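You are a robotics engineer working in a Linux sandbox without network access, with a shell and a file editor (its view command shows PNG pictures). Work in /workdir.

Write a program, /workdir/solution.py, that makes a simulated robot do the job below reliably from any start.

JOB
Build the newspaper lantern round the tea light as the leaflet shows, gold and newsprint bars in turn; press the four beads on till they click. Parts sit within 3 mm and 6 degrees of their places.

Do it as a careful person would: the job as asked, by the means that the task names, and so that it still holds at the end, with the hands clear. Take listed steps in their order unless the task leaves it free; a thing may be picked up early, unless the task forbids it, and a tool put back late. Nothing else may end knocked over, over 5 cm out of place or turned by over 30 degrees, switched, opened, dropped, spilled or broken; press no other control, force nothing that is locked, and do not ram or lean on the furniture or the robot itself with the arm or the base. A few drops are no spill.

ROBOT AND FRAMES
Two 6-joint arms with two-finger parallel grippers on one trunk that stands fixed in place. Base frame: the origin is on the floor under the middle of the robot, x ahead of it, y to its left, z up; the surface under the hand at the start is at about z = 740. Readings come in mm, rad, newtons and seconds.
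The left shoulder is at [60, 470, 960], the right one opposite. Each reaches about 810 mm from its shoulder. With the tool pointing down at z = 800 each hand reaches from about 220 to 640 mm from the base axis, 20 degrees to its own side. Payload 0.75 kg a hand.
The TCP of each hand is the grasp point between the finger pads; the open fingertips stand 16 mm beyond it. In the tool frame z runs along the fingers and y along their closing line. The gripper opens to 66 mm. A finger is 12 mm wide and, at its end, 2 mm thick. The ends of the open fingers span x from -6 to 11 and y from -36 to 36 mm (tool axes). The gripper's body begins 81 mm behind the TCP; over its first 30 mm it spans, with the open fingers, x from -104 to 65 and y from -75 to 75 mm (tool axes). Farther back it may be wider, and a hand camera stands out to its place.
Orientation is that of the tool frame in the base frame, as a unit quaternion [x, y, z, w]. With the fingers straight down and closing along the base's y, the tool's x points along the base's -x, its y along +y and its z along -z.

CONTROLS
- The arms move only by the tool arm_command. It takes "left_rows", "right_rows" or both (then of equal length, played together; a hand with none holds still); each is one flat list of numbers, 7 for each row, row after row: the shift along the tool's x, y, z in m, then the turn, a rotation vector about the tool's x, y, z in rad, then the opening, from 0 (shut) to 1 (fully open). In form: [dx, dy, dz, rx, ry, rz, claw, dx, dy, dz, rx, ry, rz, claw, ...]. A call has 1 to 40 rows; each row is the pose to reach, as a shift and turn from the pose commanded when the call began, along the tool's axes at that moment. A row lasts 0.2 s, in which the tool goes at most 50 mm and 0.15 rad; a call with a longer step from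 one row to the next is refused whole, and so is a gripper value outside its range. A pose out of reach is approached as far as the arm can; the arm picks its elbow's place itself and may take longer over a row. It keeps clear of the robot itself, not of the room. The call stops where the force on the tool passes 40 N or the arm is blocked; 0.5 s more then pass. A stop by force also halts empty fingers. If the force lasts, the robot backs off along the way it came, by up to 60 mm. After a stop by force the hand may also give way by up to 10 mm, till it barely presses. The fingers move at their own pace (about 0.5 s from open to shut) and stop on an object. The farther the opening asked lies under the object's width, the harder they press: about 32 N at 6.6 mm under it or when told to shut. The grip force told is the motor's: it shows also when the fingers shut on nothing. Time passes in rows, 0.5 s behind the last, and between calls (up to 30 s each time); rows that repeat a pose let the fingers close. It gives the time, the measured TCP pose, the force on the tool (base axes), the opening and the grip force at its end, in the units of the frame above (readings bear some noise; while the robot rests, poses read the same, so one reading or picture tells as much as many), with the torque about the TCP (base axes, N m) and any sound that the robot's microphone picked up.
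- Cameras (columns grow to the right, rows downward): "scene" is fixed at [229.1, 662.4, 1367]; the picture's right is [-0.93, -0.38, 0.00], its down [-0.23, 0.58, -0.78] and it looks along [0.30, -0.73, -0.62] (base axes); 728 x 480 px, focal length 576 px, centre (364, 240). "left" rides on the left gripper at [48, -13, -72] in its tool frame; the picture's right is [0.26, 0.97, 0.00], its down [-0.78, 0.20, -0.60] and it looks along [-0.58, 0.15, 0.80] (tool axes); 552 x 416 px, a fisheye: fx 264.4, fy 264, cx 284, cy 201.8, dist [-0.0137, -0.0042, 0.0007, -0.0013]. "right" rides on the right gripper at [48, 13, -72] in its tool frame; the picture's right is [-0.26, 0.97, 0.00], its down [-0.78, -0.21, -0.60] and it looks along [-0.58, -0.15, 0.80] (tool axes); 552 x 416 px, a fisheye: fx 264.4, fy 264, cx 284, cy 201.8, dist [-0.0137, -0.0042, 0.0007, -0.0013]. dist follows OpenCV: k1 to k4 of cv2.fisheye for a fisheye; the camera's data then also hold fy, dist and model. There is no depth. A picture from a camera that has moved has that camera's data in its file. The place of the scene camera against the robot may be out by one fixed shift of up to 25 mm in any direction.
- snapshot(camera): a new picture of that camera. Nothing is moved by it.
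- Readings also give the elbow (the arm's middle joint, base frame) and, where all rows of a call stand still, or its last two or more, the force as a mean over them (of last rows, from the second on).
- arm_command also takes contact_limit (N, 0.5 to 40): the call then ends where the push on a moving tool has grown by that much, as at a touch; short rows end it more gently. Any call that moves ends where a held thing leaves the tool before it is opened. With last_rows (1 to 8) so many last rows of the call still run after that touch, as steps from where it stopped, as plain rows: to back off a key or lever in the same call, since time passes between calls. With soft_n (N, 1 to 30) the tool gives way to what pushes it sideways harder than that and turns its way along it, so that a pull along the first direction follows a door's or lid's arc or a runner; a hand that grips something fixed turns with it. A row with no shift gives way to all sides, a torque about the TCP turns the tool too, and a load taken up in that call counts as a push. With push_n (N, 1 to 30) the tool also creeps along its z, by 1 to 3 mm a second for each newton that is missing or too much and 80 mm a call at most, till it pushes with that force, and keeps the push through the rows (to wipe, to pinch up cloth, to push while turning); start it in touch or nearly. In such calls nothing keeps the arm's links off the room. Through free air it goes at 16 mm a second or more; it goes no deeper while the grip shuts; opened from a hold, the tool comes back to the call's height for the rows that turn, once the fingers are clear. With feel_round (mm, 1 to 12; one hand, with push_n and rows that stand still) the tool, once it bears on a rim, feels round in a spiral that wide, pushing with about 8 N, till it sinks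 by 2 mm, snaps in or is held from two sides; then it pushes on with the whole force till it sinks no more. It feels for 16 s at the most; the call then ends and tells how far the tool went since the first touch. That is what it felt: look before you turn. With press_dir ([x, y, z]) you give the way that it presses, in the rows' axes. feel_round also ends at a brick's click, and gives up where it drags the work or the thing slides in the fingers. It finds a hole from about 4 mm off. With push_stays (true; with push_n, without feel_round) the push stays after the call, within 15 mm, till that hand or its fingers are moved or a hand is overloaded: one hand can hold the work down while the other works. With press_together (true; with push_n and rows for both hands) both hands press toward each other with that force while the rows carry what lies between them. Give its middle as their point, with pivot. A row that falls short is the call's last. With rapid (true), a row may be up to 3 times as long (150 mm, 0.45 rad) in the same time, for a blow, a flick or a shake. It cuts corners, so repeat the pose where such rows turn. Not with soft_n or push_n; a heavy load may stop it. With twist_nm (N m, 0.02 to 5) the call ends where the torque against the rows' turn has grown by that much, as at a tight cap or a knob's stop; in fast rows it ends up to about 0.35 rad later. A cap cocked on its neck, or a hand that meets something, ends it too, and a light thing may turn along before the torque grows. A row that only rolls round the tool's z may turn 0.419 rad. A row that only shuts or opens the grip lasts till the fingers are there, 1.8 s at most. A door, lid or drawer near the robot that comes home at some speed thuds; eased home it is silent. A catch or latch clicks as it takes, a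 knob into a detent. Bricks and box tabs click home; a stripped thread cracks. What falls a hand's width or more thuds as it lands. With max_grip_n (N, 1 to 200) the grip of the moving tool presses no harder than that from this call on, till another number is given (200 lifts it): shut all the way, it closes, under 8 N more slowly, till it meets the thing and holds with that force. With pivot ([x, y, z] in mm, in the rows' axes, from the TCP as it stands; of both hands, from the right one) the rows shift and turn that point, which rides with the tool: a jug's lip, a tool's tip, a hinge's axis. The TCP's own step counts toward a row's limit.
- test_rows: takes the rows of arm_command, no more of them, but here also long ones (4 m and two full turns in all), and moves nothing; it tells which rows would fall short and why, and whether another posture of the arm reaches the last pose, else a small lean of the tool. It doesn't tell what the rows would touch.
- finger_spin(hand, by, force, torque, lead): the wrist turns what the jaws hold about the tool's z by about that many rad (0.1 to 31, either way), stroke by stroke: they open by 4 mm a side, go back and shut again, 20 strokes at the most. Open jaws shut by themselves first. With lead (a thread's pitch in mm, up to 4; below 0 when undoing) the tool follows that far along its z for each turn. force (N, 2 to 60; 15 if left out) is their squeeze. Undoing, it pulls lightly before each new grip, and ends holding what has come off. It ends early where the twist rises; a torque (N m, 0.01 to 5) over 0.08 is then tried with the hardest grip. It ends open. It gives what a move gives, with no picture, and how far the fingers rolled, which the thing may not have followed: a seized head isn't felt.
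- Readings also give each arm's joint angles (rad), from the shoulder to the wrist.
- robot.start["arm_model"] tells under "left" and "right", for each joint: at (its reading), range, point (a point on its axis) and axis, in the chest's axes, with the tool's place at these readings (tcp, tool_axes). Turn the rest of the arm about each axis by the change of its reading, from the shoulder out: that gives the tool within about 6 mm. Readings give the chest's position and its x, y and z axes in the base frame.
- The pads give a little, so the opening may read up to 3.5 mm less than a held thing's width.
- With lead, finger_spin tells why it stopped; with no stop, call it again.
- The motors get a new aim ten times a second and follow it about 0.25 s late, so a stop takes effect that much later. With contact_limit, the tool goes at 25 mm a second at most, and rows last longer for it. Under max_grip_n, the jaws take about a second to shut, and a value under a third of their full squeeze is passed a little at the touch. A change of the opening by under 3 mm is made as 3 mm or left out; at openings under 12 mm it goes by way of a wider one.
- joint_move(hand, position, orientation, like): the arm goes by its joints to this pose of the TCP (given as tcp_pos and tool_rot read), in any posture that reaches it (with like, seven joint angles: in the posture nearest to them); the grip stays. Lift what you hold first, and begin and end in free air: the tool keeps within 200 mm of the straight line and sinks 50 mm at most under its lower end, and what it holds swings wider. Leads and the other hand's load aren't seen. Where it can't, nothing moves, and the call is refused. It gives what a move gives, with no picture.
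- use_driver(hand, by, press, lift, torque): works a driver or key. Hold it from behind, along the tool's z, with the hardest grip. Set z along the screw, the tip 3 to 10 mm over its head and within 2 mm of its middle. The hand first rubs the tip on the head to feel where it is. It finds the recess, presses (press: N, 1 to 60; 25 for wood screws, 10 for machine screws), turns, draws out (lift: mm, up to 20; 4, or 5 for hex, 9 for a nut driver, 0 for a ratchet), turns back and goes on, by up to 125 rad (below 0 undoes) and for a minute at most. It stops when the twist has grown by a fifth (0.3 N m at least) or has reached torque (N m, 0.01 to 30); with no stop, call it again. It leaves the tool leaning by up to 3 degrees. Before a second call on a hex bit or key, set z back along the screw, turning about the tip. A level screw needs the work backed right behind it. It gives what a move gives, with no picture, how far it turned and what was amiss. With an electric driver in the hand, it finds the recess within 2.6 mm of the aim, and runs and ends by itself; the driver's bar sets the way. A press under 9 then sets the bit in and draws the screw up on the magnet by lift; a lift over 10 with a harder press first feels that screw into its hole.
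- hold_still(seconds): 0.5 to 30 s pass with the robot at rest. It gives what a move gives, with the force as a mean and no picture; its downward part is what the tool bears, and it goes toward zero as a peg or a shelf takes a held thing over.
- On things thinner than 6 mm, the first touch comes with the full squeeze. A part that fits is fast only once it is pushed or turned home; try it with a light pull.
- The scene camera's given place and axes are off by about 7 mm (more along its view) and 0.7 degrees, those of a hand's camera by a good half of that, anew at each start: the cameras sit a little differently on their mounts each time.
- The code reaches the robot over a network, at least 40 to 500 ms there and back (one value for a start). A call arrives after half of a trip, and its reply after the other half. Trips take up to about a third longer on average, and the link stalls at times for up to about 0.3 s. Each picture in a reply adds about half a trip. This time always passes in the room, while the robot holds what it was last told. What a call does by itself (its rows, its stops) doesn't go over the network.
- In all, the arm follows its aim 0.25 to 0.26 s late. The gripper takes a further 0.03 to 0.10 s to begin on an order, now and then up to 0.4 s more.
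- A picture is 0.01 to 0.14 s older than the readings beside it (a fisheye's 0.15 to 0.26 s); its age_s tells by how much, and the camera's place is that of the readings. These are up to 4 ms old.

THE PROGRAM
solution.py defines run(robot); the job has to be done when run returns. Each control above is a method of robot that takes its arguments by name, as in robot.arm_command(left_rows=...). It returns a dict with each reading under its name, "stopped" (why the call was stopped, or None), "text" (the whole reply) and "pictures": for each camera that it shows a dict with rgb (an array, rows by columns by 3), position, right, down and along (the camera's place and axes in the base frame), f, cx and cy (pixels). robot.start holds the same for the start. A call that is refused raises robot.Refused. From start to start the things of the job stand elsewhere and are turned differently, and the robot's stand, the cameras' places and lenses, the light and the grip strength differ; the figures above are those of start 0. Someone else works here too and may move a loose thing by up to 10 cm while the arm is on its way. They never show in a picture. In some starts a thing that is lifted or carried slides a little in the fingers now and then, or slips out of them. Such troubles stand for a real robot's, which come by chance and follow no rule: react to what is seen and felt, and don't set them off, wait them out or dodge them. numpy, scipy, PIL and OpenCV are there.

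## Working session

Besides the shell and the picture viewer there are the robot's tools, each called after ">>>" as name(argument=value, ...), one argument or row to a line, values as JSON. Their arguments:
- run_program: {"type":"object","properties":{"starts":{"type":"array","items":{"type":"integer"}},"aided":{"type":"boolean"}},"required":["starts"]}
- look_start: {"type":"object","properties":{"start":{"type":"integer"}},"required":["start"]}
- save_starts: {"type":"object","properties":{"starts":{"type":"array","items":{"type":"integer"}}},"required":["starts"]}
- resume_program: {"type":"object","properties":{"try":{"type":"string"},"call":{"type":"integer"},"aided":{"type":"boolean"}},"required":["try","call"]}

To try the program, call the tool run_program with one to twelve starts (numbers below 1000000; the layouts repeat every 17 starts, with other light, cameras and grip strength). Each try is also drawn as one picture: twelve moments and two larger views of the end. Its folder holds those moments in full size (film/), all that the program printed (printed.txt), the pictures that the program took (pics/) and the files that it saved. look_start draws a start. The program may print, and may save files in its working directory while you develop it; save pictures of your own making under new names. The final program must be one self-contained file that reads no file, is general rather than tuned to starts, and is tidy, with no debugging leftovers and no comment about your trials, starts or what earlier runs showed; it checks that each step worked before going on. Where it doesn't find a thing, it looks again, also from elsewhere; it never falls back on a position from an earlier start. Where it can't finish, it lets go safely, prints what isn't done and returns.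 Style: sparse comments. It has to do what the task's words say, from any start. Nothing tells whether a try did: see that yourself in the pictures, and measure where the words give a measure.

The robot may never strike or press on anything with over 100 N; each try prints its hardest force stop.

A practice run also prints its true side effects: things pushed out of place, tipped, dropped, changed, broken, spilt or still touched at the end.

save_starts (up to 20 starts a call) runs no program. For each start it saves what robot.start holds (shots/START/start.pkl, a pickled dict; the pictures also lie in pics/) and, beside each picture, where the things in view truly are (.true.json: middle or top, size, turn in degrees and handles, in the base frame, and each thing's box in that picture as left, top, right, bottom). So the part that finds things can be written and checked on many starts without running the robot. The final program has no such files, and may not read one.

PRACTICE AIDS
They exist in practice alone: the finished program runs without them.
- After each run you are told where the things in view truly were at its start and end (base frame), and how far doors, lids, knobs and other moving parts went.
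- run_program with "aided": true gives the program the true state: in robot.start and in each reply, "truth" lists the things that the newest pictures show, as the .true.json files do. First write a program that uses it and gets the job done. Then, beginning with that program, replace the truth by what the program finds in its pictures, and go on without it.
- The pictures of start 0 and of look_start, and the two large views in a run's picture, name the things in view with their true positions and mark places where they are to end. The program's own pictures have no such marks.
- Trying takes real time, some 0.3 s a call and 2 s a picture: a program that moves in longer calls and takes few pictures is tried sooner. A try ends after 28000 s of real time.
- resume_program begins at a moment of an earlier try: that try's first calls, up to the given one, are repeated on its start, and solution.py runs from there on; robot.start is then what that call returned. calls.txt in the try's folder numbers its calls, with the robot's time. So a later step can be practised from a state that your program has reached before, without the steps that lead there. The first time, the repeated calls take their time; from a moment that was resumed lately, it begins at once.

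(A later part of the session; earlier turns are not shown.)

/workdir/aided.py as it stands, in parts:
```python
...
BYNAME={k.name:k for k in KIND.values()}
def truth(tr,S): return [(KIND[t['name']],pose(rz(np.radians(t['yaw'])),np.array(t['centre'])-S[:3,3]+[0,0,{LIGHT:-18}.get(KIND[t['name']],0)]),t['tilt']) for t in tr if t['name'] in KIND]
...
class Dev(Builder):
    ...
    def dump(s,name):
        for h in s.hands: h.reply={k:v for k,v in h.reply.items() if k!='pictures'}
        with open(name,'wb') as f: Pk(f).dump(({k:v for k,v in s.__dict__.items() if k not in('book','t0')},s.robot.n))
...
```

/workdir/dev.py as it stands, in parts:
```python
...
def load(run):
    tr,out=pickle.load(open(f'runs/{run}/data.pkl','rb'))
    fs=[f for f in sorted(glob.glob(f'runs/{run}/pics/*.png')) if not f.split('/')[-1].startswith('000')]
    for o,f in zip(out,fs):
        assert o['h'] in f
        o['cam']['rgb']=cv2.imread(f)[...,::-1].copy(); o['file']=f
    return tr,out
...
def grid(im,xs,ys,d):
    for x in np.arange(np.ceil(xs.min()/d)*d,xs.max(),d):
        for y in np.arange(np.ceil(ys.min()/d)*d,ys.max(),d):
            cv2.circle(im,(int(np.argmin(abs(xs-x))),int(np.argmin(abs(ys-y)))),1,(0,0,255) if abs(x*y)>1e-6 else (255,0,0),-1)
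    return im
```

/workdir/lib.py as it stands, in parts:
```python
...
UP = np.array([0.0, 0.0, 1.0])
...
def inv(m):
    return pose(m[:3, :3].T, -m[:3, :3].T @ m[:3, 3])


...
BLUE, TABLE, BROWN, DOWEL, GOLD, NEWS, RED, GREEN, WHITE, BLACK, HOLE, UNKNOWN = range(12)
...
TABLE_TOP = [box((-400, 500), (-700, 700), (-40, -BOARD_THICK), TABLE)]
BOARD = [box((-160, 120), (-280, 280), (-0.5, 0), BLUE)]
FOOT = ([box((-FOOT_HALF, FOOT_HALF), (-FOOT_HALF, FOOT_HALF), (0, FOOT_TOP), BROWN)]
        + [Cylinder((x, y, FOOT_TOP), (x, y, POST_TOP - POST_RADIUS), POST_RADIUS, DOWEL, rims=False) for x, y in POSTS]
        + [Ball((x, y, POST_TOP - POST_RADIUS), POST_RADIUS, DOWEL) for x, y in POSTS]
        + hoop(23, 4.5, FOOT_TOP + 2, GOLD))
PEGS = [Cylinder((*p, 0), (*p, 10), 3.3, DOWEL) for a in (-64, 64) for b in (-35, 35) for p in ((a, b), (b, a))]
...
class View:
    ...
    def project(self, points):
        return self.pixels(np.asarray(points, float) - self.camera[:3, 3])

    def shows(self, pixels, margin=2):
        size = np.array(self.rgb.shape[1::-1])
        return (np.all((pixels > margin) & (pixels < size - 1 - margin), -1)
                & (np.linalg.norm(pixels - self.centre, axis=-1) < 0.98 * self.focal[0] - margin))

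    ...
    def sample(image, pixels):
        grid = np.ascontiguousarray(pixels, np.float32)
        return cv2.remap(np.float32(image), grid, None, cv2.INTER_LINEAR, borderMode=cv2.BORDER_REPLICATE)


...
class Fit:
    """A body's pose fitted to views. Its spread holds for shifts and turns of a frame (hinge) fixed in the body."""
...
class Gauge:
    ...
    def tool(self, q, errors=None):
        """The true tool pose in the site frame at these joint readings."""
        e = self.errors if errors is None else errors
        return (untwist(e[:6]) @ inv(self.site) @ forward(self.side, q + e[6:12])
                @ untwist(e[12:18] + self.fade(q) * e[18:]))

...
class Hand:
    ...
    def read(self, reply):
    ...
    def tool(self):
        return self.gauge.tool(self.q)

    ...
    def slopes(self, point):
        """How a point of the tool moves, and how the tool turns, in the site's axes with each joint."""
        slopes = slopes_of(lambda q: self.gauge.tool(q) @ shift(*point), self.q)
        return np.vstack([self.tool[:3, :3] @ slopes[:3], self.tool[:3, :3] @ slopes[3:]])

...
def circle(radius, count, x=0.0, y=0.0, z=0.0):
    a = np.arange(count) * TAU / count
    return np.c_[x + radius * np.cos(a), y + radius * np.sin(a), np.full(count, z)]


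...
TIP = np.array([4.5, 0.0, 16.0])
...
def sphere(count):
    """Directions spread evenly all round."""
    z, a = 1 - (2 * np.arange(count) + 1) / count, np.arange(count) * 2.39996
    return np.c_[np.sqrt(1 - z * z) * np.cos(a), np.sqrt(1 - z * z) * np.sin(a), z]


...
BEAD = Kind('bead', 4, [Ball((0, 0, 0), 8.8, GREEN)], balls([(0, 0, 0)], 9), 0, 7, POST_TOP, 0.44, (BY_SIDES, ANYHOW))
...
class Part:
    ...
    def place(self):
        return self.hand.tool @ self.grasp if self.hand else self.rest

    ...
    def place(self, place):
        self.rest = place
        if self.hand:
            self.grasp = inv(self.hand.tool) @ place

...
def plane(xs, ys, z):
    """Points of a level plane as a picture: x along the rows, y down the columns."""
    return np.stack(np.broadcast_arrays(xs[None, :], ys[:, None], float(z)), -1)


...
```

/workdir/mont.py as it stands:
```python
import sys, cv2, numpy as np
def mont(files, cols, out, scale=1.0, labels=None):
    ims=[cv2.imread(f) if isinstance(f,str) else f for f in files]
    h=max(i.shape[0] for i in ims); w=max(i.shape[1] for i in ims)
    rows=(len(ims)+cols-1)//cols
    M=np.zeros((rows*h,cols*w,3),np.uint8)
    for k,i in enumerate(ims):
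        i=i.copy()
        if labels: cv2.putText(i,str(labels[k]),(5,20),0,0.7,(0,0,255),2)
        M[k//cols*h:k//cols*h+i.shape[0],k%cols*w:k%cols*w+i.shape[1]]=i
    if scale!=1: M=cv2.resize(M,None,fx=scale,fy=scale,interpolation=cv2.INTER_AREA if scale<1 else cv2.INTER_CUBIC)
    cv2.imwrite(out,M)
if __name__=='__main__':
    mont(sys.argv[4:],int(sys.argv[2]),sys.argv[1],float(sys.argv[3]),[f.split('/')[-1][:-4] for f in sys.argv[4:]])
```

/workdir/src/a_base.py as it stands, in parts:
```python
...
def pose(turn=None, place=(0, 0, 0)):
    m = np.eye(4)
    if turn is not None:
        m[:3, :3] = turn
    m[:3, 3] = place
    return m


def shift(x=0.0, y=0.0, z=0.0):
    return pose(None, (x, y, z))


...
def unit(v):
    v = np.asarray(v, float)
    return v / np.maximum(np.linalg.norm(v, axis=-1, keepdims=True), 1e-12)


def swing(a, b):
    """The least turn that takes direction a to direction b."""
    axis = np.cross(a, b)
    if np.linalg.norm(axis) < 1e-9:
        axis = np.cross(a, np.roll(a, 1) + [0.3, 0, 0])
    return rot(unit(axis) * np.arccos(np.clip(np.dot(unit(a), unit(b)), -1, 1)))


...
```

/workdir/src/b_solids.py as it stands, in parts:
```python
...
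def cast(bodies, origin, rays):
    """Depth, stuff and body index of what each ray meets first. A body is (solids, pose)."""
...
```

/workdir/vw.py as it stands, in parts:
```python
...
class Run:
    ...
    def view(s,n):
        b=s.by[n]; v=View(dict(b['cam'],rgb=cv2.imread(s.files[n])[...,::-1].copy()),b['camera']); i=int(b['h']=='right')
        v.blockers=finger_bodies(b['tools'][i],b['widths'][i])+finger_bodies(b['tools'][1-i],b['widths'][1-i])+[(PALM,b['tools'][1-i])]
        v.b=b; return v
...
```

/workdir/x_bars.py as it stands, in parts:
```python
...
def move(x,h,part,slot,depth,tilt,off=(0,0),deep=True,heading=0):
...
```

View /workdir/v/a.png

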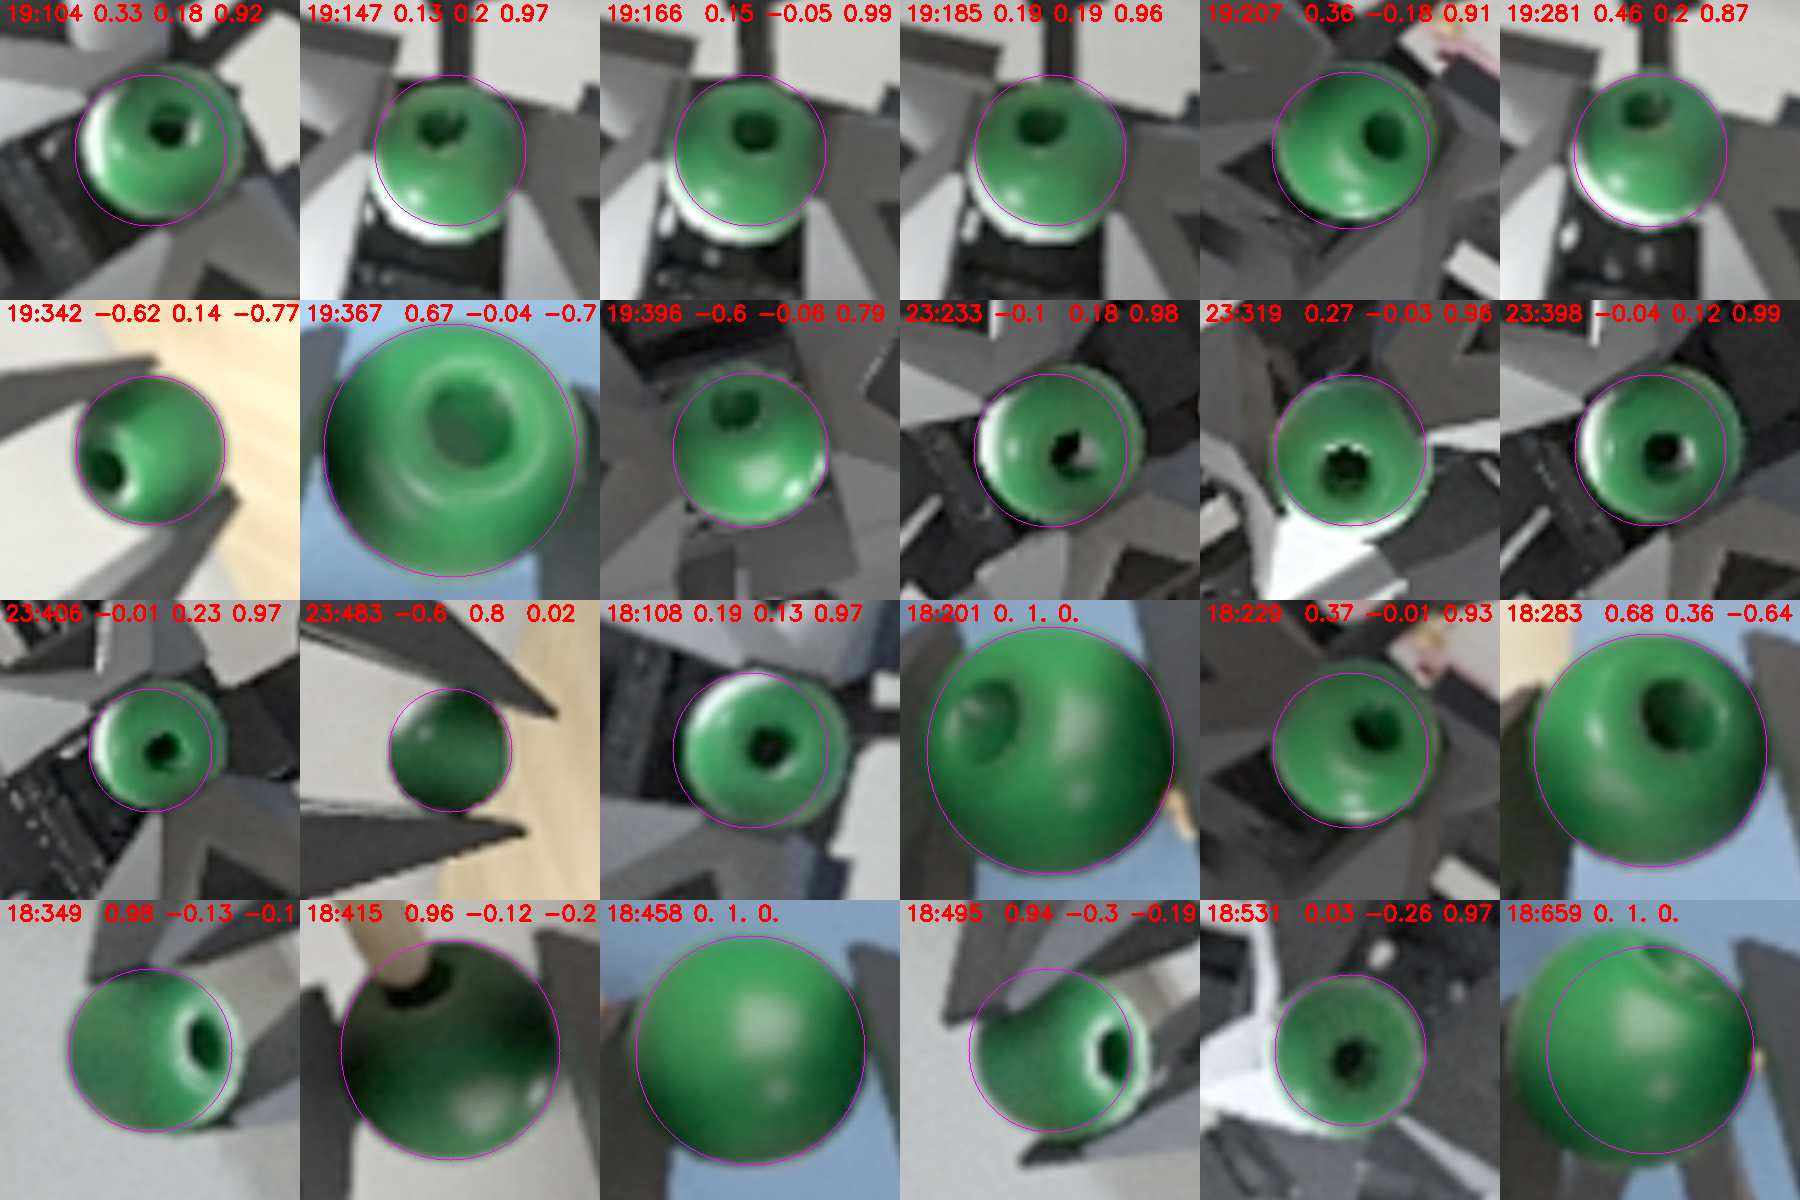

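```bash
cd /workdir && grep -n -B7 -A6 "press \[ 5" runs/024_start19/log.txt | grep -E "press|settle|placed|TRUE|!!|look" | sed 's/  */ /g' | cut -c1-140 | head -90
```

```text
254- look right [ 0.07 -0.1 0.08 0.03 0.02 0.04] 0.85 156
256- [-42.28 -42.05 92.15] TRUE [-42. -42. 92.] yaw -152 tilt 0 call 129
257- placed 0.54 3.14
258- look right [ 0.09 0.1 -2.7 -0.4 -0.04 -0.38] 0.89 291
259- settle [0.04 0.46 1.12]
260- !! 136 arm_command None ['heard: snap']
261: press [ 5 10] True [-0.59 -0.24 0.33] [-3.6, -2.7, 14.7]
264- look right [-0.08 -1.1 0.19 0.21 -0.21 0.21] 0.99 94
266- [ 88.89 -124.5 6.97] TRUE [ 88. -124. 8.] yaw 33 tilt 0 call 140
267- settle [-0.75 -0.84 0.09]
403- look left [-0.14 0.04 0.1 0.02 -0. -0.03] 0.84 153
404- look right [-0.05 0.04 0.09 0. -0.01 -0.01] 0.9 282
406- [-41.92 41.79 92.42] TRUE [-42. 41. 92.] yaw 74 tilt 0 call 226
407- placed 0.12 3.44
408- look left [ 0.44 0.17 -0.54 -0.01 -0.23 0.05] 0.85 295
409- settle [-0.12 0.72 -0.25]
410: press [ 5 10] False [ 1.07 -0.63 0.08] [6.2, -8.4, 15.1]
411- press [14] False [ 1.05 -0.94 -0.83] [14.1, -16.5, 23.4]
412- press [18] False [ 0.53 -0.13 -1.12] [-7.3, 8.1, 19.4]
413- press [22] False [ 0.71 -0.12 -1.32] [13.7, -14.2, 29.8]
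416- look left [-0.22 0.14 0.6 0.14 0.02 0.05] 0.82 266
417- look right [ 0.3 -0.01 0.12 0.03 0.05 -0.04] 1.0 59
419- [-43.61 43.82 92.02] TRUE [-44. 46. 93.] yaw 59 tilt 29 call 240
420- placed 2.53 3.05
421- look left [-0.22 0.24 -0.03 0. 0.02 0. ] 0.84 290
422- settle [ 0.07 -0.1 0.52]
423: press [ 5 10] False [1.06 1.01 2.71] [1.2, -1.7, 19.4]
424- press [14] False [ 0.96 1.57 -0.8 ] [7.8, -10.3, 24.5]
425- press [18] False [ 1.04 1.69 -1.19] [3.6, -3.9, 26.9]
426- press [22] False [ 0.86 1.95 -1.17] [-9.2, 9.1, 23.2]
429- look left [0.03 0.08 0.46 0.06 0.02 0.02] 0.82 264
432- [-44.2 43.18 93.57] TRUE [-45. 45. 93.] yaw 89 tilt 26 call 253
433- placed 2.57 4.59
434- look left [-0.06 0.01 -0.26 0.01 -0.02 -0.01] 0.84 289
435- settle [-0.44 1.5 -0.19]
436- settle [ 0.58 -0.86 0.63]
437- settle [ 0.28 -0.83 -0.15]
438: press [ 5 10] False [ 0.61 -0.16 -0.65] [9.9, -11.5, 17.0]
439- press [14] False [ 0.09 0.26 -1.63] [-6.7, 7.4, 15.8]
440- press [18] False [ 0.39 0.07 -1.73] [14.0, -16.8, 27.4]
441- !! 264 arm_command stopped in row 1 (left hand): the force on the tool passed its limit at 40 N (the readings are from after the stop);
511- [ 42.86 -41.11 92.22] TRUE [ 43. -41. 92.] yaw -20 tilt 0 call 308
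512- placed 0.65 3.2
513- look right [-0.82 0.83 -1.64 -0.23 -0.32 -0.27] 0.94 236
514- settle [-1.3 0.62 -0.58]
515- settle [ 0.12 -0.23 -0.51]
516- !! 316 arm_command None ['heard: snap']
517: press [ 5 10] True [-0.39 0.52 -0.03] [-7.9, -6.6, 13.4]
520- look right [ 1.25 -0.32 0.45 0.02 -0.24 -0.68] 0.96 150
522- look right [ 0.37 -1.27 0.37 0.16 0.05 0.26] 0.97 90
698- look right [-0.02 -0.14 -0.1 0.01 0. -0.03] 0.94 228
700- [42.54 41.79 92.22] TRUE [42. 42. 92.] yaw 20 tilt 0 call 413
701- placed 0.64 3.25
702- look left [ 0.54 0.35 -0.59 -0.11 -0.02 0.02] 0.89 205
703- settle [-0.39 0.45 -1.32]
704- settle [-0.51 -0.5 -0.7 ]
705: press [ 5 10] False [ 1.34 0.38 -0.38] [-5.4, 3.7, 11.4]
706- !! 421 arm_command None ['heard: snap']
707- press [14] True [ 1.02 0.86 -1.22] [-2.2, 1.6, 16.1]
709- look left [-0.54 -0.52 -0.03 0.02 0.01 -0.01] 0.9 162
710- look right [-0.22 -0.13 -0.27 -0.01 -0. -0.02] 0.96 238
712- [-42.61 43.58 89.03] TRUE [-41. 43. 91.] yaw 97 tilt 0 call 425
713- placed 1.68 0.05
714- look left [ 0.5 -0.15 -0.06 0.15 -0.09 0.29] 0.94 311
715- settle [ 0.76 -0.51 0.98]
716- settle [-0.36 1.01 -1.43]
717- settle [-0.16 -0.37 0.79]
718: press [ 5 10] False [-0.15 -0.07 -1.79] [9.7, -9.1, 18.0]
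719- press [14] False [ 0.03 -0.1 -2.12] [13.7, -13.5, 25.5]
720- press [18] False [-0.04 -0.07 -2.3 ] [12.7, -12.6, 26.7]
721- !! 436 arm_command stopped in row 1 (left hand): the force on the tool passed its limit at 40 N (the readings are from after the stop);
724- look left [ 0.24 0.42 0.78 -0.05 0.07 -0.05] 0.96 269
727- [-41.76 42.38 90.09] TRUE [-41. 43. 91.] yaw 97 tilt 1 call 440
728- placed 0.47 1.1
729- look left [-0.68 0.48 -0.23 -0.03 0.01 -0.16] 0.82 268
730- settle [-0.92 0.29 0.18]
731- settle [-0.17 -0.23 -0.61]
732- !! 448 arm_command None ['heard: snap']
733: press [ 5 10] True [ 0.27 0.81 -0.1 ] [5.3, -8.9, 18.7]
```

```bash
cd /workdir
cat sv.py | head -30; cat > mkbeads.py <<'E'
# data set of bead views
from vw import *
out=[]
for run in ('024_start19','024_start23','024_start18','024_start25'):
    R=Run(run)
    for n in sorted(R.files):
        if n not in R.by: continue
        b=R.by[n]; 
        if run=='024_start23' and n>515: break
        eye=b['camera'][:3,3]
        for k,p,t in truth(b['truth'],b['S']):
            if k is BEAD and p[2,3]>-20:
                c=p[:3,3]-[0,0,np.cos(np.radians(t))]
                if np.linalg.norm(c-eye)<270 and unit(c-eye)@b['camera'][:3,2]>0.6: out.append((run,n,c,t,np.linalg.norm(c-eye)))
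pickle.dump(out,open('beads.pkl','wb')); print(len(out))
E
python mkbeads.py
```

```text
from dev import *
import aided
def rundir(k): return glob.glob(f'/workdir/runs/02[123]_start{k}')[0]
def views_of(book):
    V=[]
    for o in book:
        v=View(dict(o['cam'],rgb=o['rgb']),o['camera']); i=0 if o['h']=='left' else 1
        v.blockers=finger_bodies(o['tools'][i],o['widths'][i])+finger_bodies(o['tools'][1-i],o['widths'][1-i])+[(PALM,o['tools'][1-i])]
        v.trusted=True; v.tools=o['tools']; v.widths=o['widths']; v.i=i; V.append(v)
    return V
def survey(k):
    d=rundir(k); book=pickle.load(open(d+'/log.pkl','rb')); S,tr=pickle.load(open(d+'/truth.pkl','rb'))
    return views_of(book),aided.truth(tr,S)
1729
```

```bash
cd /workdir && cat > t30.py <<'E'
from vw import *
RAD=8.8
def green_of(view):
    r,g,b=np.moveaxis(view.rgb/view.colours[WHITE]*view.colours[WHITE,1],-1,0)
    return g-0.45*r-0.55*b
class Disc:
    def __init__(self,view,centre,reach):
        eye=view.camera[:3,3]; self.view=view
        axes=swing(UP,centre-eye); pixel=np.linalg.norm(centre-eye)/view.focal[0]
        steps=np.arange(-reach-12,reach+12.1,0.5); grid=plane(steps,steps,0); away=np.linalg.norm(grid,axis=-1)
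        pixels=view.project(centre+grid@axes.T)
        green=view.sample(np.clip(view.green/(view.rgb[...,1]+12)/0.12-0.6,0,1),pixels)*view.shows(pixels)
        k=len(steps)//2; near=away[k-24:k+25,k-24:k+25]
        score=cv2.filter2D(np.float32(green),-1,np.float32(np.where(near<RAD,1,-1.0*(near<12))/np.sum(near<RAD)))
        at=np.unravel_index(np.argmax(score-0.08*(away/reach)**2-(away>reach)),score.shape)
        self.fill=score[at]; move=np.r_[grid[at][:2],RAD]
        ways=circle(1,48); slopes=ways+UP; offsets=np.arange(-3.5,2.6,0.1)
        stiff=np.diag([1/4,1/4,1/0.3**2]); pull=np.r_[move[:2],RAD]
        for width in (1.2,0.6,0.35,0.25):
            width=max(width,0.5*pixel)
            lines=centre+(np.r_[move[:2],0]+ways[:,None]*(move[2]+offsets)[:,None])@axes.T
            px=view.project(lines); prof=view.sample(view.green,px)
            fall=-gaussian_filter1d(prof,8*pixel,1,order=1,mode='nearest')*10*pixel*3
            outside=np.array([np.interp(offsets+2*pixel,offsets,p) for p in prof])
            sc=np.maximum(fall-np.maximum(outside,0),0)
            k=np.argmax(sc*np.exp(-0.5*(offsets/(2*width+0.5))**2),1)
            top=fall*np.exp(-0.5*((offsets-offsets[k,None])/(1.5*pixel))**2)
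            top=np.maximum(top-0.7*top.max(1,keepdims=True),1e-9)
            miss=top@offsets/top.sum(1); strength=np.clip(sc[np.arange(48),k]/12,0,1)*view.shows(px[:,35])
            weight=strength/(1+(miss/width/np.where(miss>0,2,1))**2)**2/(width*2)**2
            normal=slopes.T@(slopes*weight[:,None])+stiff
            step=np.linalg.solve(normal,slopes.T@(weight*miss)+stiff@(pull-move)); move=move+step
        self.miss=miss-slopes@step; self.strength=strength; self.rim=lines[:,35]+miss[:,None]*ways@axes.T
        self.cover=np.mean((np.abs(self.miss)<1.5*width)*(strength>0.3)); self.radius=move[2]
        self.centre=eye+(centre+axes[:,:2]@move[:2]-eye)*RAD/move[2]; self.ray=unit(self.centre-eye); self.lat=move[:2]
        self.flat=centre+axes[:,:2]@move[:2]
if __name__=='__main__':
    D=pickle.load(open('beads.pkl','rb')); RS={r:Run(r) for r in {d[0] for d in D}}; rng=np.random.default_rng(0); out=[]; last=None
    for run,n,c,t,d in D:
        if last!=(run,n): v=RS[run].view(n); v.green=green_of(v); last=(run,n)
        a=Disc(v,c,6); b=Disc(v,c+rng.normal(0,2,3),8)
        held=any(k=='bead' and h and np.linalg.norm(p[:3,3]-c)<8 for k,p,h in v.b['parts'])
        out.append((d,t,held,a.fill,a.cover,a.radius,*a.lat,np.linalg.norm(np.cross(a.ray,b.ray))*d,c[2]))
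    O=np.array(out); pickle.dump(O,open('t30.pkl','wb'))
    for held in (0,1):
        for lo,hi in ((60,110),(110,170),(170,220),(220,270)):
            o=O[(O[:,2]==held)&(O[:,0]>lo)&(O[:,0]<=hi)]; g=o[o[:,4]>0.4]
            if len(o): print(held,lo,len(o),len(g),'cover',np.percentile(o[:,4],[10,50]),'fill',np.percentile(g[:,3],[5,50]),'rad',np.percentile(g[:,5],[5,50,95]),'lat',np.percentile(np.hypot(g[:,6],g[:,7]),[50,90]),'rep',np.percentile(g[:,8],[50,90,99]))
E
time python t30.py
```

```text
0 60 126 122 cover [0.79 0.96] fill [0.85 0.92] rad [8.72 8.87 9.06] lat [1.21 2.28] rep [0.03 0.05 0.2 ]
0 110 298 249 cover [0.04 1.  ] fill [0.66 0.9 ] rad [8.61 8.8  8.92] lat [1.16 2.45] rep [0.01 0.04 0.38]
0 170 392 325 cover [0.02 0.98] fill [0.59 0.88] rad [8.54 8.71 8.83] lat [1.17 1.98] rep [0.01 0.04 0.53]
0 220 576 437 cover [0.   0.94] fill [0.58 0.85] rad [8.5  8.62 8.83] lat [1.18 1.87] rep [0.01 0.07 0.24]
1 60 162 162 cover [0.75 0.9 ] fill [0.8  0.87] rad [8.75 8.87 8.97] lat [1.18 1.8 ] rep [0.03 0.06 0.12]
1 110 88 87 cover [0.64 0.81] fill [0.7  0.87] rad [8.63 8.77 8.92] lat [1.52 2.79] rep [0.03 0.11 0.36]
1 170 79 79 cover [0.54 0.71] fill [0.58 0.77] rad [8.56 8.74 8.83] lat [2.02 3.06] rep [0.06 0.42 0.71]
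1 220 6 5 cover [0.42 0.6 ] fill [0.66 0.7 ] rad [8.62 8.67 8.71] lat [1.47 2.02] rep [0.07 0.68 0.7 ]
real	0m51.344s
user	0m38.848s
sys	0m1.059s
```

```bash
cd /workdir && cat > t31.py <<'E'
from t30 import *
D=pickle.load(open('beads.pkl','rb')); RS={r:Run(r) for r in {d[0] for d in D}}; O=pickle.load(open('t30.pkl','rb'))
rng=np.random.default_rng(1)
idx=[i for i,d in enumerate(D) if d[3]>60 and d[4]<200 and O[i,4]>0.4]; idx=sorted(rng.choice(idx,32,replace=False))
ims=[];labs=[]
for i in idx:
    run,n,c,t,d=D[i]; v=RS[run].view(n); v.green=green_of(v); a=Disc(v,c,6)
    s=np.arange(-12,12,0.15); px=v.project(a.flat+plane(s,s,0)@swing(UP,a.ray).T)
    rgb=np.uint8(v.sample(v.rgb,px)[...,::-1]); e=cv2.cvtColor(np.uint8(np.clip(v.sample(v.green,px)*3+20,0,255)),cv2.COLOR_GRAY2BGR)
    cv2.circle(rgb,(80,80),int(round(a.radius/0.15)),(255,0,255),1)
    ims.append(np.hstack([rgb,e])); labs.append(f'{i} t{t} d{d:.0f}')
mont(ims,6,'v/a.png',1,labs)
E
python t31.py
```

```text
(no output)
```

View /workdir/v/a.png

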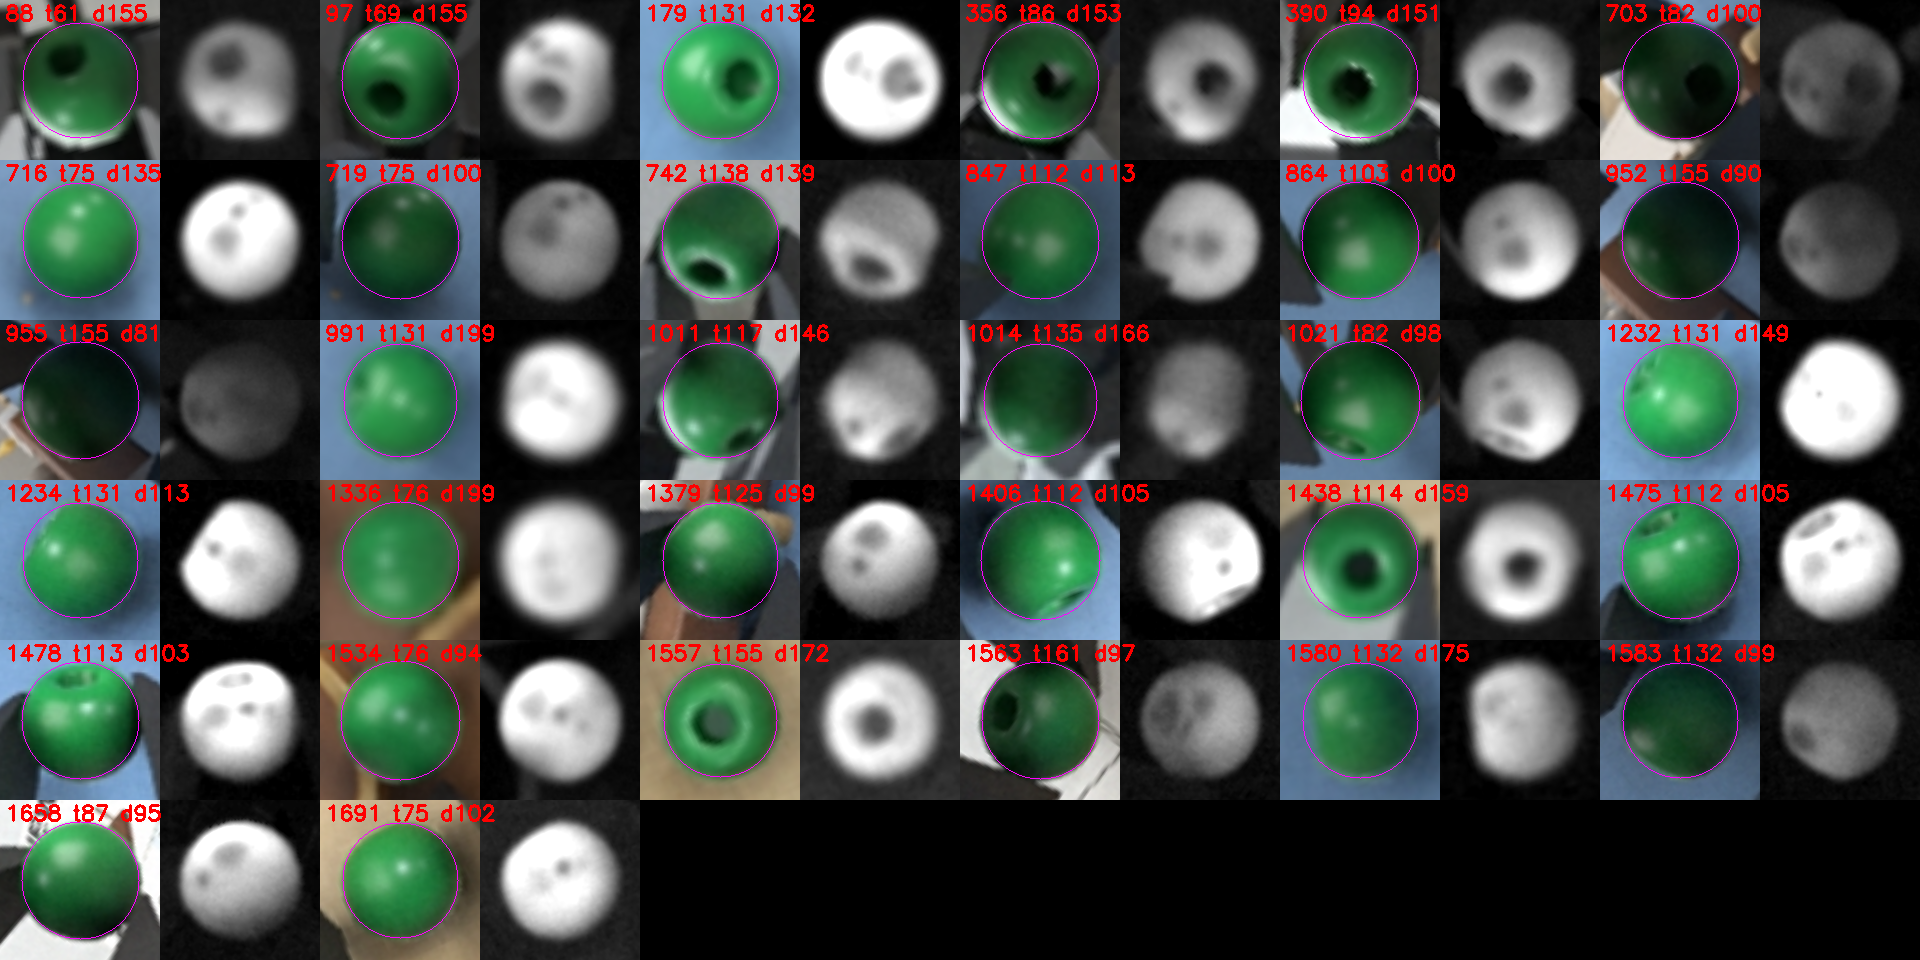

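```bash
cd /workdir && python - <<'E'
s=open('t31.py').read()
s=s.replace("np.clip(v.sample(v.green,px)*3+20,0,255)","np.clip(lin(v,px)*1.3,0,255)").replace("ims=[];","""def lin(v,px):
    r,g,b=np.moveaxis((v.sample(v.rgb,px).clip(0)/v.colours[WHITE]*v.colours[WHITE,1])**2.2,-1,0)
    return np.maximum(g-0.45*r-0.55*b,0)**(1/2.2)
ims=[];""").replace("default_rng(1)","default_rng(2)").replace("32,","36,")
open('t31.py','w').write(s)
E
python t31.py
```

```text
(no output)
```

View /workdir/v/a.png

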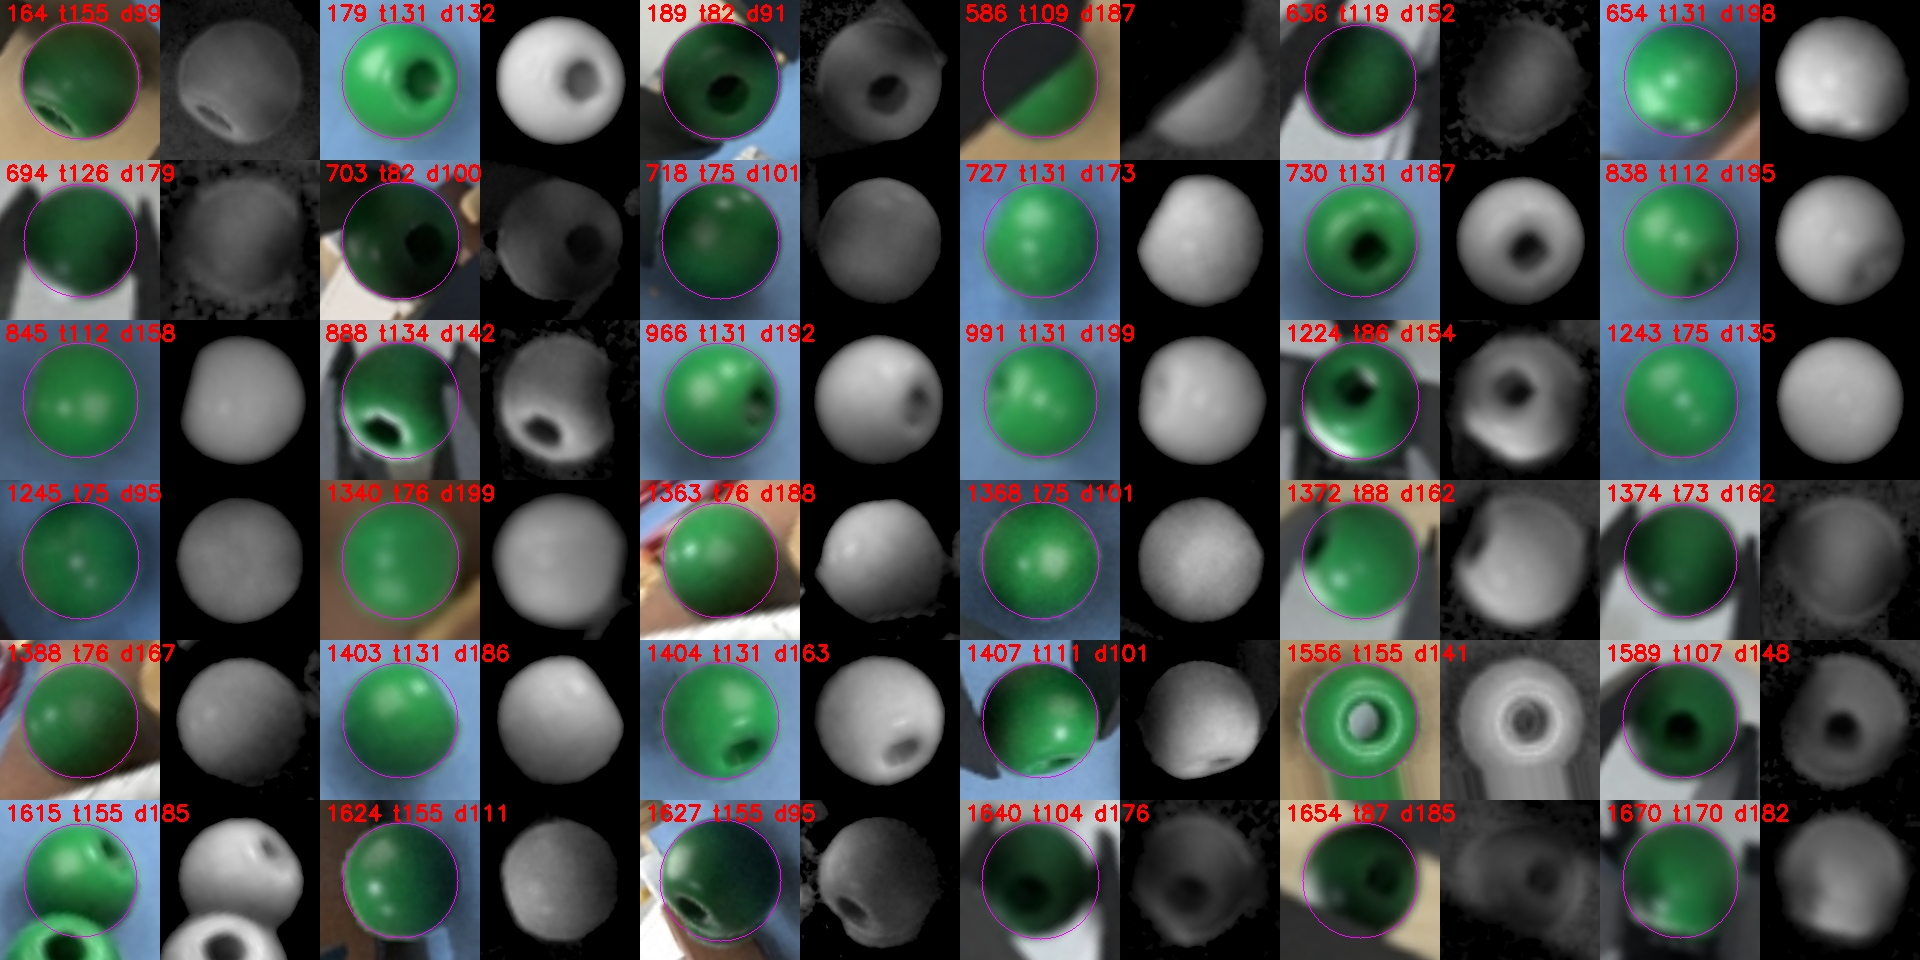

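```bash
cd /workdir && cat > t32.py <<'E'
from t30 import *
N=sphere(1500)
def shade(view):
    r,g,b=np.moveaxis((view.rgb/view.colours[WHITE]*view.colours[WHITE,1])**2.2,-1,0)
    return np.log(np.maximum(g-0.45*r-0.55*b,0)+200)/2.2
def hole(v,a):
    c=a.flat; across=unit(np.cross(N,(0.31,0.53,0.79))); ang=np.arange(12)[:,None,None]*TAU/12
    rims=np.cos(ang)*across+np.sin(ang)*np.cross(N,across)
    inside=v.sample(v.shade,v.project(c+7*N+1.5*rims)).mean(0); around=v.sample(v.shade,v.project(c+7*N+4.7*rims))
    facing=-N@a.ray
    return (np.percentile(around,15,axis=0)-inside)*(facing>0.3),facing
def chord(v,a,free):
    ways=unit(a.rim-a.flat); cos=N@ways.T
    deficit=9*(1-np.cos(np.maximum(0.62-np.arccos(np.clip(cos,-1,1)),0)))
    w=a.strength*free
    rho=lambda m:np.minimum((m/0.6)**2,1)
    return (rho(a.miss)-rho(a.miss+deficit))@w
if __name__=='__main__':
    D=pickle.load(open('beads.pkl','rb')); RS={r:Run(r) for r in {d[0] for d in D}}; out=[]; last=None
    for i,(run,n,c,t,d) in enumerate(D):
        if last!=(run,n): v=RS[run].view(n); v.green=green_of(v); v.shade=shade(v); last=(run,n)
        a=Disc(v,c,6)
        if a.cover<0.5: continue
        held=any(k=='bead' and h and np.linalg.norm(p[:3,3]-c)<8 for k,p,h in v.b['parts'])
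        eye=v.camera[:3,3]; rays=unit(a.flat+(a.rim-a.flat)*1.25-eye)
        free=cast(v.blockers,eye,rays)[0]>d+3
        h,f=hole(v,a); ch=chord(v,a,free); k=np.argmax(h); j=np.argmax(ch)
        out.append((i,d,t,held,h[k],f[k],np.degrees(np.arccos(-N[k,2])),ch[j],np.degrees(np.arccos(-N[j,2])),c[2],-a.ray[2],a.cover))
    O=np.array(out); pickle.dump(O,open('t32.pkl','wb'))
    up=O[(O[:,2]<5)&(O[:,3]==0)&(O[:,10]>0.5)]; tp=O[(O[:,2]>60)&(O[:,3]==0)]
    print('upright',len(up),'hole',np.percentile(up[:,4],[50,90,99,100]),'chord',np.percentile(up[:,7],[50,90,99,100]))
    print(up[np.argsort(-up[:,4])[:5]]); print(up[np.argsort(-up[:,7])[:5]])
    print('tipped',len(tp),'hole>0.15',np.mean(tp[:,4]>0.15),'chord>3',np.mean(tp[:,7]>3),'either',np.mean((tp[:,4]>0.15)|(tp[:,7]>3)))
    g=tp[tp[:,4]>0.15]; print('hole tilt err',np.percentile(abs(g[:,6]-g[:,2]),[50,90,99])); g=tp[tp[:,7]>3]; print('chord tilt err',np.percentile(abs(g[:,8]-g[:,2]),[50,90,99]))
    g=O[(O[:,3]==1)&(O[:,4]>0.15)]; print('held',len(g),np.percentile(abs(g[:,6]-g[:,2]),[50,75,90,99])); print(g[abs(g[:,6]-g[:,2])>12][:12])
E
time python t32.py
```

```text
upright 514 hole [-0.   -0.    0.05  0.41] chord [0.19 0.73 5.06 5.75]
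[[1385.    137.09    0.      0.      0.41    0.63  150.77    0.25   39.41    7.      0.9     0.88]
 [ 425.    263.66    0.      0.      0.27    0.36  101.89    0.96  143.32    7.      0.81    0.71]
 [ 539.    268.5     0.      0.      0.13    0.42   75.76    1.39   55.71    7.      0.77    0.75]
 [ 112.    171.83    0.      0.      0.11    0.34  120.13    0.12  123.55   91.      0.67    0.92]
 [ 110.    107.39    0.      0.      0.07    0.98  142.69    0.55  113.54   91.      0.68    0.92]]
[[237.   261.54   0.     0.    -0.     0.3  147.64   5.75 120.66  90.     0.75   0.92]
 [567.   215.94   0.     0.    -0.     0.29 129.54   5.56  65.63  -5.     0.92   0.85]
 [574.   233.64   0.     0.    -0.     0.3  128.76   5.48  65.63  -5.     0.93   0.88]
 [569.   222.24   0.     0.    -0.     0.29 129.54   5.38  65.63  -5.     0.92   0.88]
 [562.   230.97   0.     0.    -0.     0.29 127.49   5.34  81.53  -5.     0.94   0.9 ]]
tipped 378 hole>0.15 0.48148148148148145 chord>3 0.17989417989417988 either 0.6216931216931217
hole tilt err [ 3.85  7.9  22.53]
chord tilt err [11.33 57.03 77.68]
held 84 [ 1.84  3.94  6.68 74.  ]
[[ 776.    105.5     5.      1.      0.22    0.62   73.94    0.13   53.56   98.     -0.59    0.71]
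 [1266.    165.39   23.      1.      0.35    0.3    84.3     0.06   38.43   89.08    0.45    0.6 ]
 [1701.     99.69    6.      1.      0.21    0.38  104.71    3.72   18.19  106.01   -0.02    0.73]]
real	0m38.396s
user	0m36.253s
sys	0m0.930s
```

```bash
cd /workdir && for r in 024_start19 024_start18 024_start23; do echo $r; grep -A2 "fit .* bar" runs/$r/log.txt | grep -B2 -E "^  (foot|placed)" | grep -E "fit|TRUE|placed" | sed 's/  */ /g' | awk '/fit/{c=$(NF-1)" "$NF; next} {print c, $0}' | cut -c1-100; done; grep -h "fit " runs/017_start0/printed.txt | awk '{print $2,$(NF-1)}' | tr '\n' ' ' | cut -c1-1500
```

```text
024_start19
0.75 100  [ 40.96 1.65 111.35] TRUE [ 41. 3. 110.] yaw 90 tilt 1 call 54
0.81 97  [ 41.57 0.78 100.97] TRUE [42. 2. 99.] yaw 90 tilt 1 call 57
0.81 108  [41.92 -0.01 89.59] TRUE [42. 1. 87.] yaw 90 tilt 1 call 60
0.55 45  [42.27 -0.03 25.72] TRUE [43. 2. 25.] yaw 90 tilt 0 call 65
0.55 45  placed 0.49 1.77
0.57 90  [-41.52 -0.55 111.69] TRUE [-41. 0. 111.] yaw 89 tilt 0 call 81
0.56 99  [-42.48 0.18 100.1 ] TRUE [-42. 2. 99.] yaw 91 tilt 0 call 84
0.76 126  [-42.72 0.36 90.54] TRUE [-42. 1. 89.] yaw 91 tilt 0 call 87
0.89 127  [-42.02 0.74 24.85] TRUE [-42. 1. 25.] yaw 91 tilt 0 call 92
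0.89 127  placed 0.95 -0.05
024_start18
0.46 56  [ 43.43 0.54 112.13] TRUE [ 43. 0. 114.] yaw -90 tilt 0 call 46
0.46 56  [ 42.2 1.91 101.03] TRUE [ 42. 2. 102.] yaw -90 tilt 2 call 52
0.51 62  [44.62 2.78 95.47] TRUE [44. 3. 97.] yaw -89 tilt 1 call 55
0.47 56  [ 42.18 1.53 101.46] TRUE [ 42. 2. 103.] yaw -89 tilt 2 call 60
0.47 60  [42.82 1.1 88.53] TRUE [43. 1. 90.] yaw -89 tilt 2 call 63
0.95 149  [42.99 0.12 26.82] TRUE [43. 1. 25.] yaw -90 tilt 0 call 68
0.95 149  placed 1.39 2.09
0.61 76  [-42.42 -1.15 112.48] TRUE [-41. 0. 111.] yaw 90 tilt 1 call 83
0.67 83  [-42.02 0.5 104.49] TRUE [-41. 1. 102.] yaw 90 tilt 1 call 89
0.58 82  [-42.24 -0.26 86.34] TRUE [-40. 1. 85.] yaw 90 tilt 1 call 92
0.97 104  [-41.47 -0.3 26.19] TRUE [-41. 1. 25.] yaw 90 tilt 0 call 97
0.97 104  placed 0.67 1.42
024_start23
0.62 60  [ 45.2 -3.15 108.08] TRUE [ 45. -4. 108.] yaw 90 tilt 2 call 66
0.46 51  [ 42. -0.86 101.69] TRUE [ 42. -2. 102.] yaw 90 tilt 1 call 69
0.6 92  [41.08 -0.07 88.01] TRUE [42. -1. 88.] yaw 90 tilt 1 call 72
0.72 106  [41.4 -0.58 26.28] TRUE [42. -1. 25.] yaw 90 tilt 0 call 103
0.72 106  placed 0.91 1.53
0.49 68  [-40.83 0.87 111.67] TRUE [-41. 1. 114.] yaw -91 tilt 1 call 149
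0.58 92  [-40.67 -0.39 104.18] TRUE [-41. 0. 104.] yaw -90 tilt 2 call 154
0.59 93  [-40.27 -0.69 102.24] TRUE [-41. 0. 102.] yaw -90 tilt 1 call 160
0.58 90  [-40.78 0.51 103.34] TRUE [-42. 1. 103.] yaw -90 tilt 1 call 164
0.59 94  [-41.7 -0.8 101.18] TRUE [-43. 0. 101.] yaw -90 tilt 1 call 167
0.48 69  [-40.58 0.83 87.6 ] TRUE [-41. 1. 87.] yaw -90 tilt 1 call 170
0.96 13  [-40.42 1.68 24.2 ] TRUE [-41. 1. 25.] yaw -90 tilt 0 call 200
0.96 13  placed 2.4 -0.58
tea 0.02 tea 0.96 tea 0.94 tea 0.73 tea 0.81 tea 0.85 tea 0.73 tea 0.84 tea 0.95 gold 0.69 gold 0.62 gold 0.75 gold 0.76 gold 0.84 gold 0.7 gold 0.6 gold 0.72 gold 0.76 gold 0.87 gold 0.7 gold 0.75 gold 0.81 gold 0.74 gold 0.72 gold 0.43 newsprint 0.71 newsprint 0.69 newsprint 0.69 newsprint 0.73 newsprint 0.64 newsprint 0.88 newsprint 0.67 newsprint 0.74 newsprint 0.84 newsprint 0.79 newsprint 0.77 newsprint 0.96 gold 0.66 gold 0.59 gold 0.71 gold 0.72 gold 0.81 gold 0.62 gold 0.7 gold 0.75 gold 0.7 gold 0.67 gold 0.69 gold 0.67 gold 0.89 newsprint 0.75 newsprint 0.7 newsprint 0.77 newsprint 0.71 newsprint 0.74 newsprint 0.75 newsprint 0.7 newsprint 0.83 newsprint 0.8 newsprint 0.72 newsprint 0.81 newsprint 0.83 newsprint 0.86 newsprint 0.77 crown 0.78 crown 0.73 crown 0.74 crown 0.76 crown 0.78 crown 0.75 crown 0.69 bead 1.0 bead 1.0 bead 0.85 bead 0.75 bead 0.83 bead 0.72 bead 1.0 bead 1.0 bead 0.88 bead 0.84 bead 0.85 bead 0.98 bead 1.0 bead 1.0 bead 0.82 bead 0.83 bead 0.91 bead 0.96 bead 1.0 bead 1.0 bead 0.89 bead 0.82 bead 0.89 bead 0.93 
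```

```bash
cd /workdir && cat > t33.py <<'E'
from vw import *
def refit(R,ns,dz=0,reaches=(14,7,4,4)):
    V=[R.view(n) for n in ns]; b=V[-1].b
    k,p,h=[x for x in b['parts'] if x[2]][0]; k=BYNAME[k]; tool=b['tools'][h=='right']
    others=[(BYNAME[a].shape,q) for a,q,hh in b['parts'] if not hh]+[(TABLE_TOP,pose()),(BOARD,pose()),(FOOT+PEGS,b['foot'])]
    f=Fit([(v,k.shape,v.blockers+others) for v in V],shift(z=dz)@p,np.array([3,0.8,3,0.03,0.12,0.025]),reaches,hinge=inv(p)@tool@shift(*TIP))
    return V,f,k,p
def show(V,f,k):
    ims=[];i=0
    for v,e in zip(V,f.edges):
        x,y=v.project(f.place[:3,3]); s=3; M=np.array([[s,0,s*(160-x)],[0,s,s*(100-y)]])
        im=cv2.warpAffine(v.rgb[...,::-1].astype('u1'),M,(320*s,200*s),flags=cv2.INTER_CUBIC)
        for q,g in zip(v.project(e.points),f.good[i:i+len(e.points)]): cv2.circle(im,tuple(int(round(a)) for a in M@np.r_[q,1]),2,(0,255,0) if g else (0,0,255),-1)
        i+=len(e.points); ims.append(im)
    return ims
if __name__=='__main__':
    ims=[]
    for run,ns,dz in (('024_start18',(51,52),0),('024_start25',(107,108),5),('024_start23',(68,69),0)):
        V,f,k,p=refit(Run(run),ns,dz); print(f.place[:3,3],f.cover,f.count); ims+=show(V,f,k)
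    mont(ims,2,'v/a.png',0.95)
E
python t33.py
```

```text
[ 42.19   1.91 100.96] 0.47346765130563334 57
[-42.07  -0.85 104.41] 0.5317035517531237 61
[ 42.    -0.86 101.69] 0.46401518610114156 52
```

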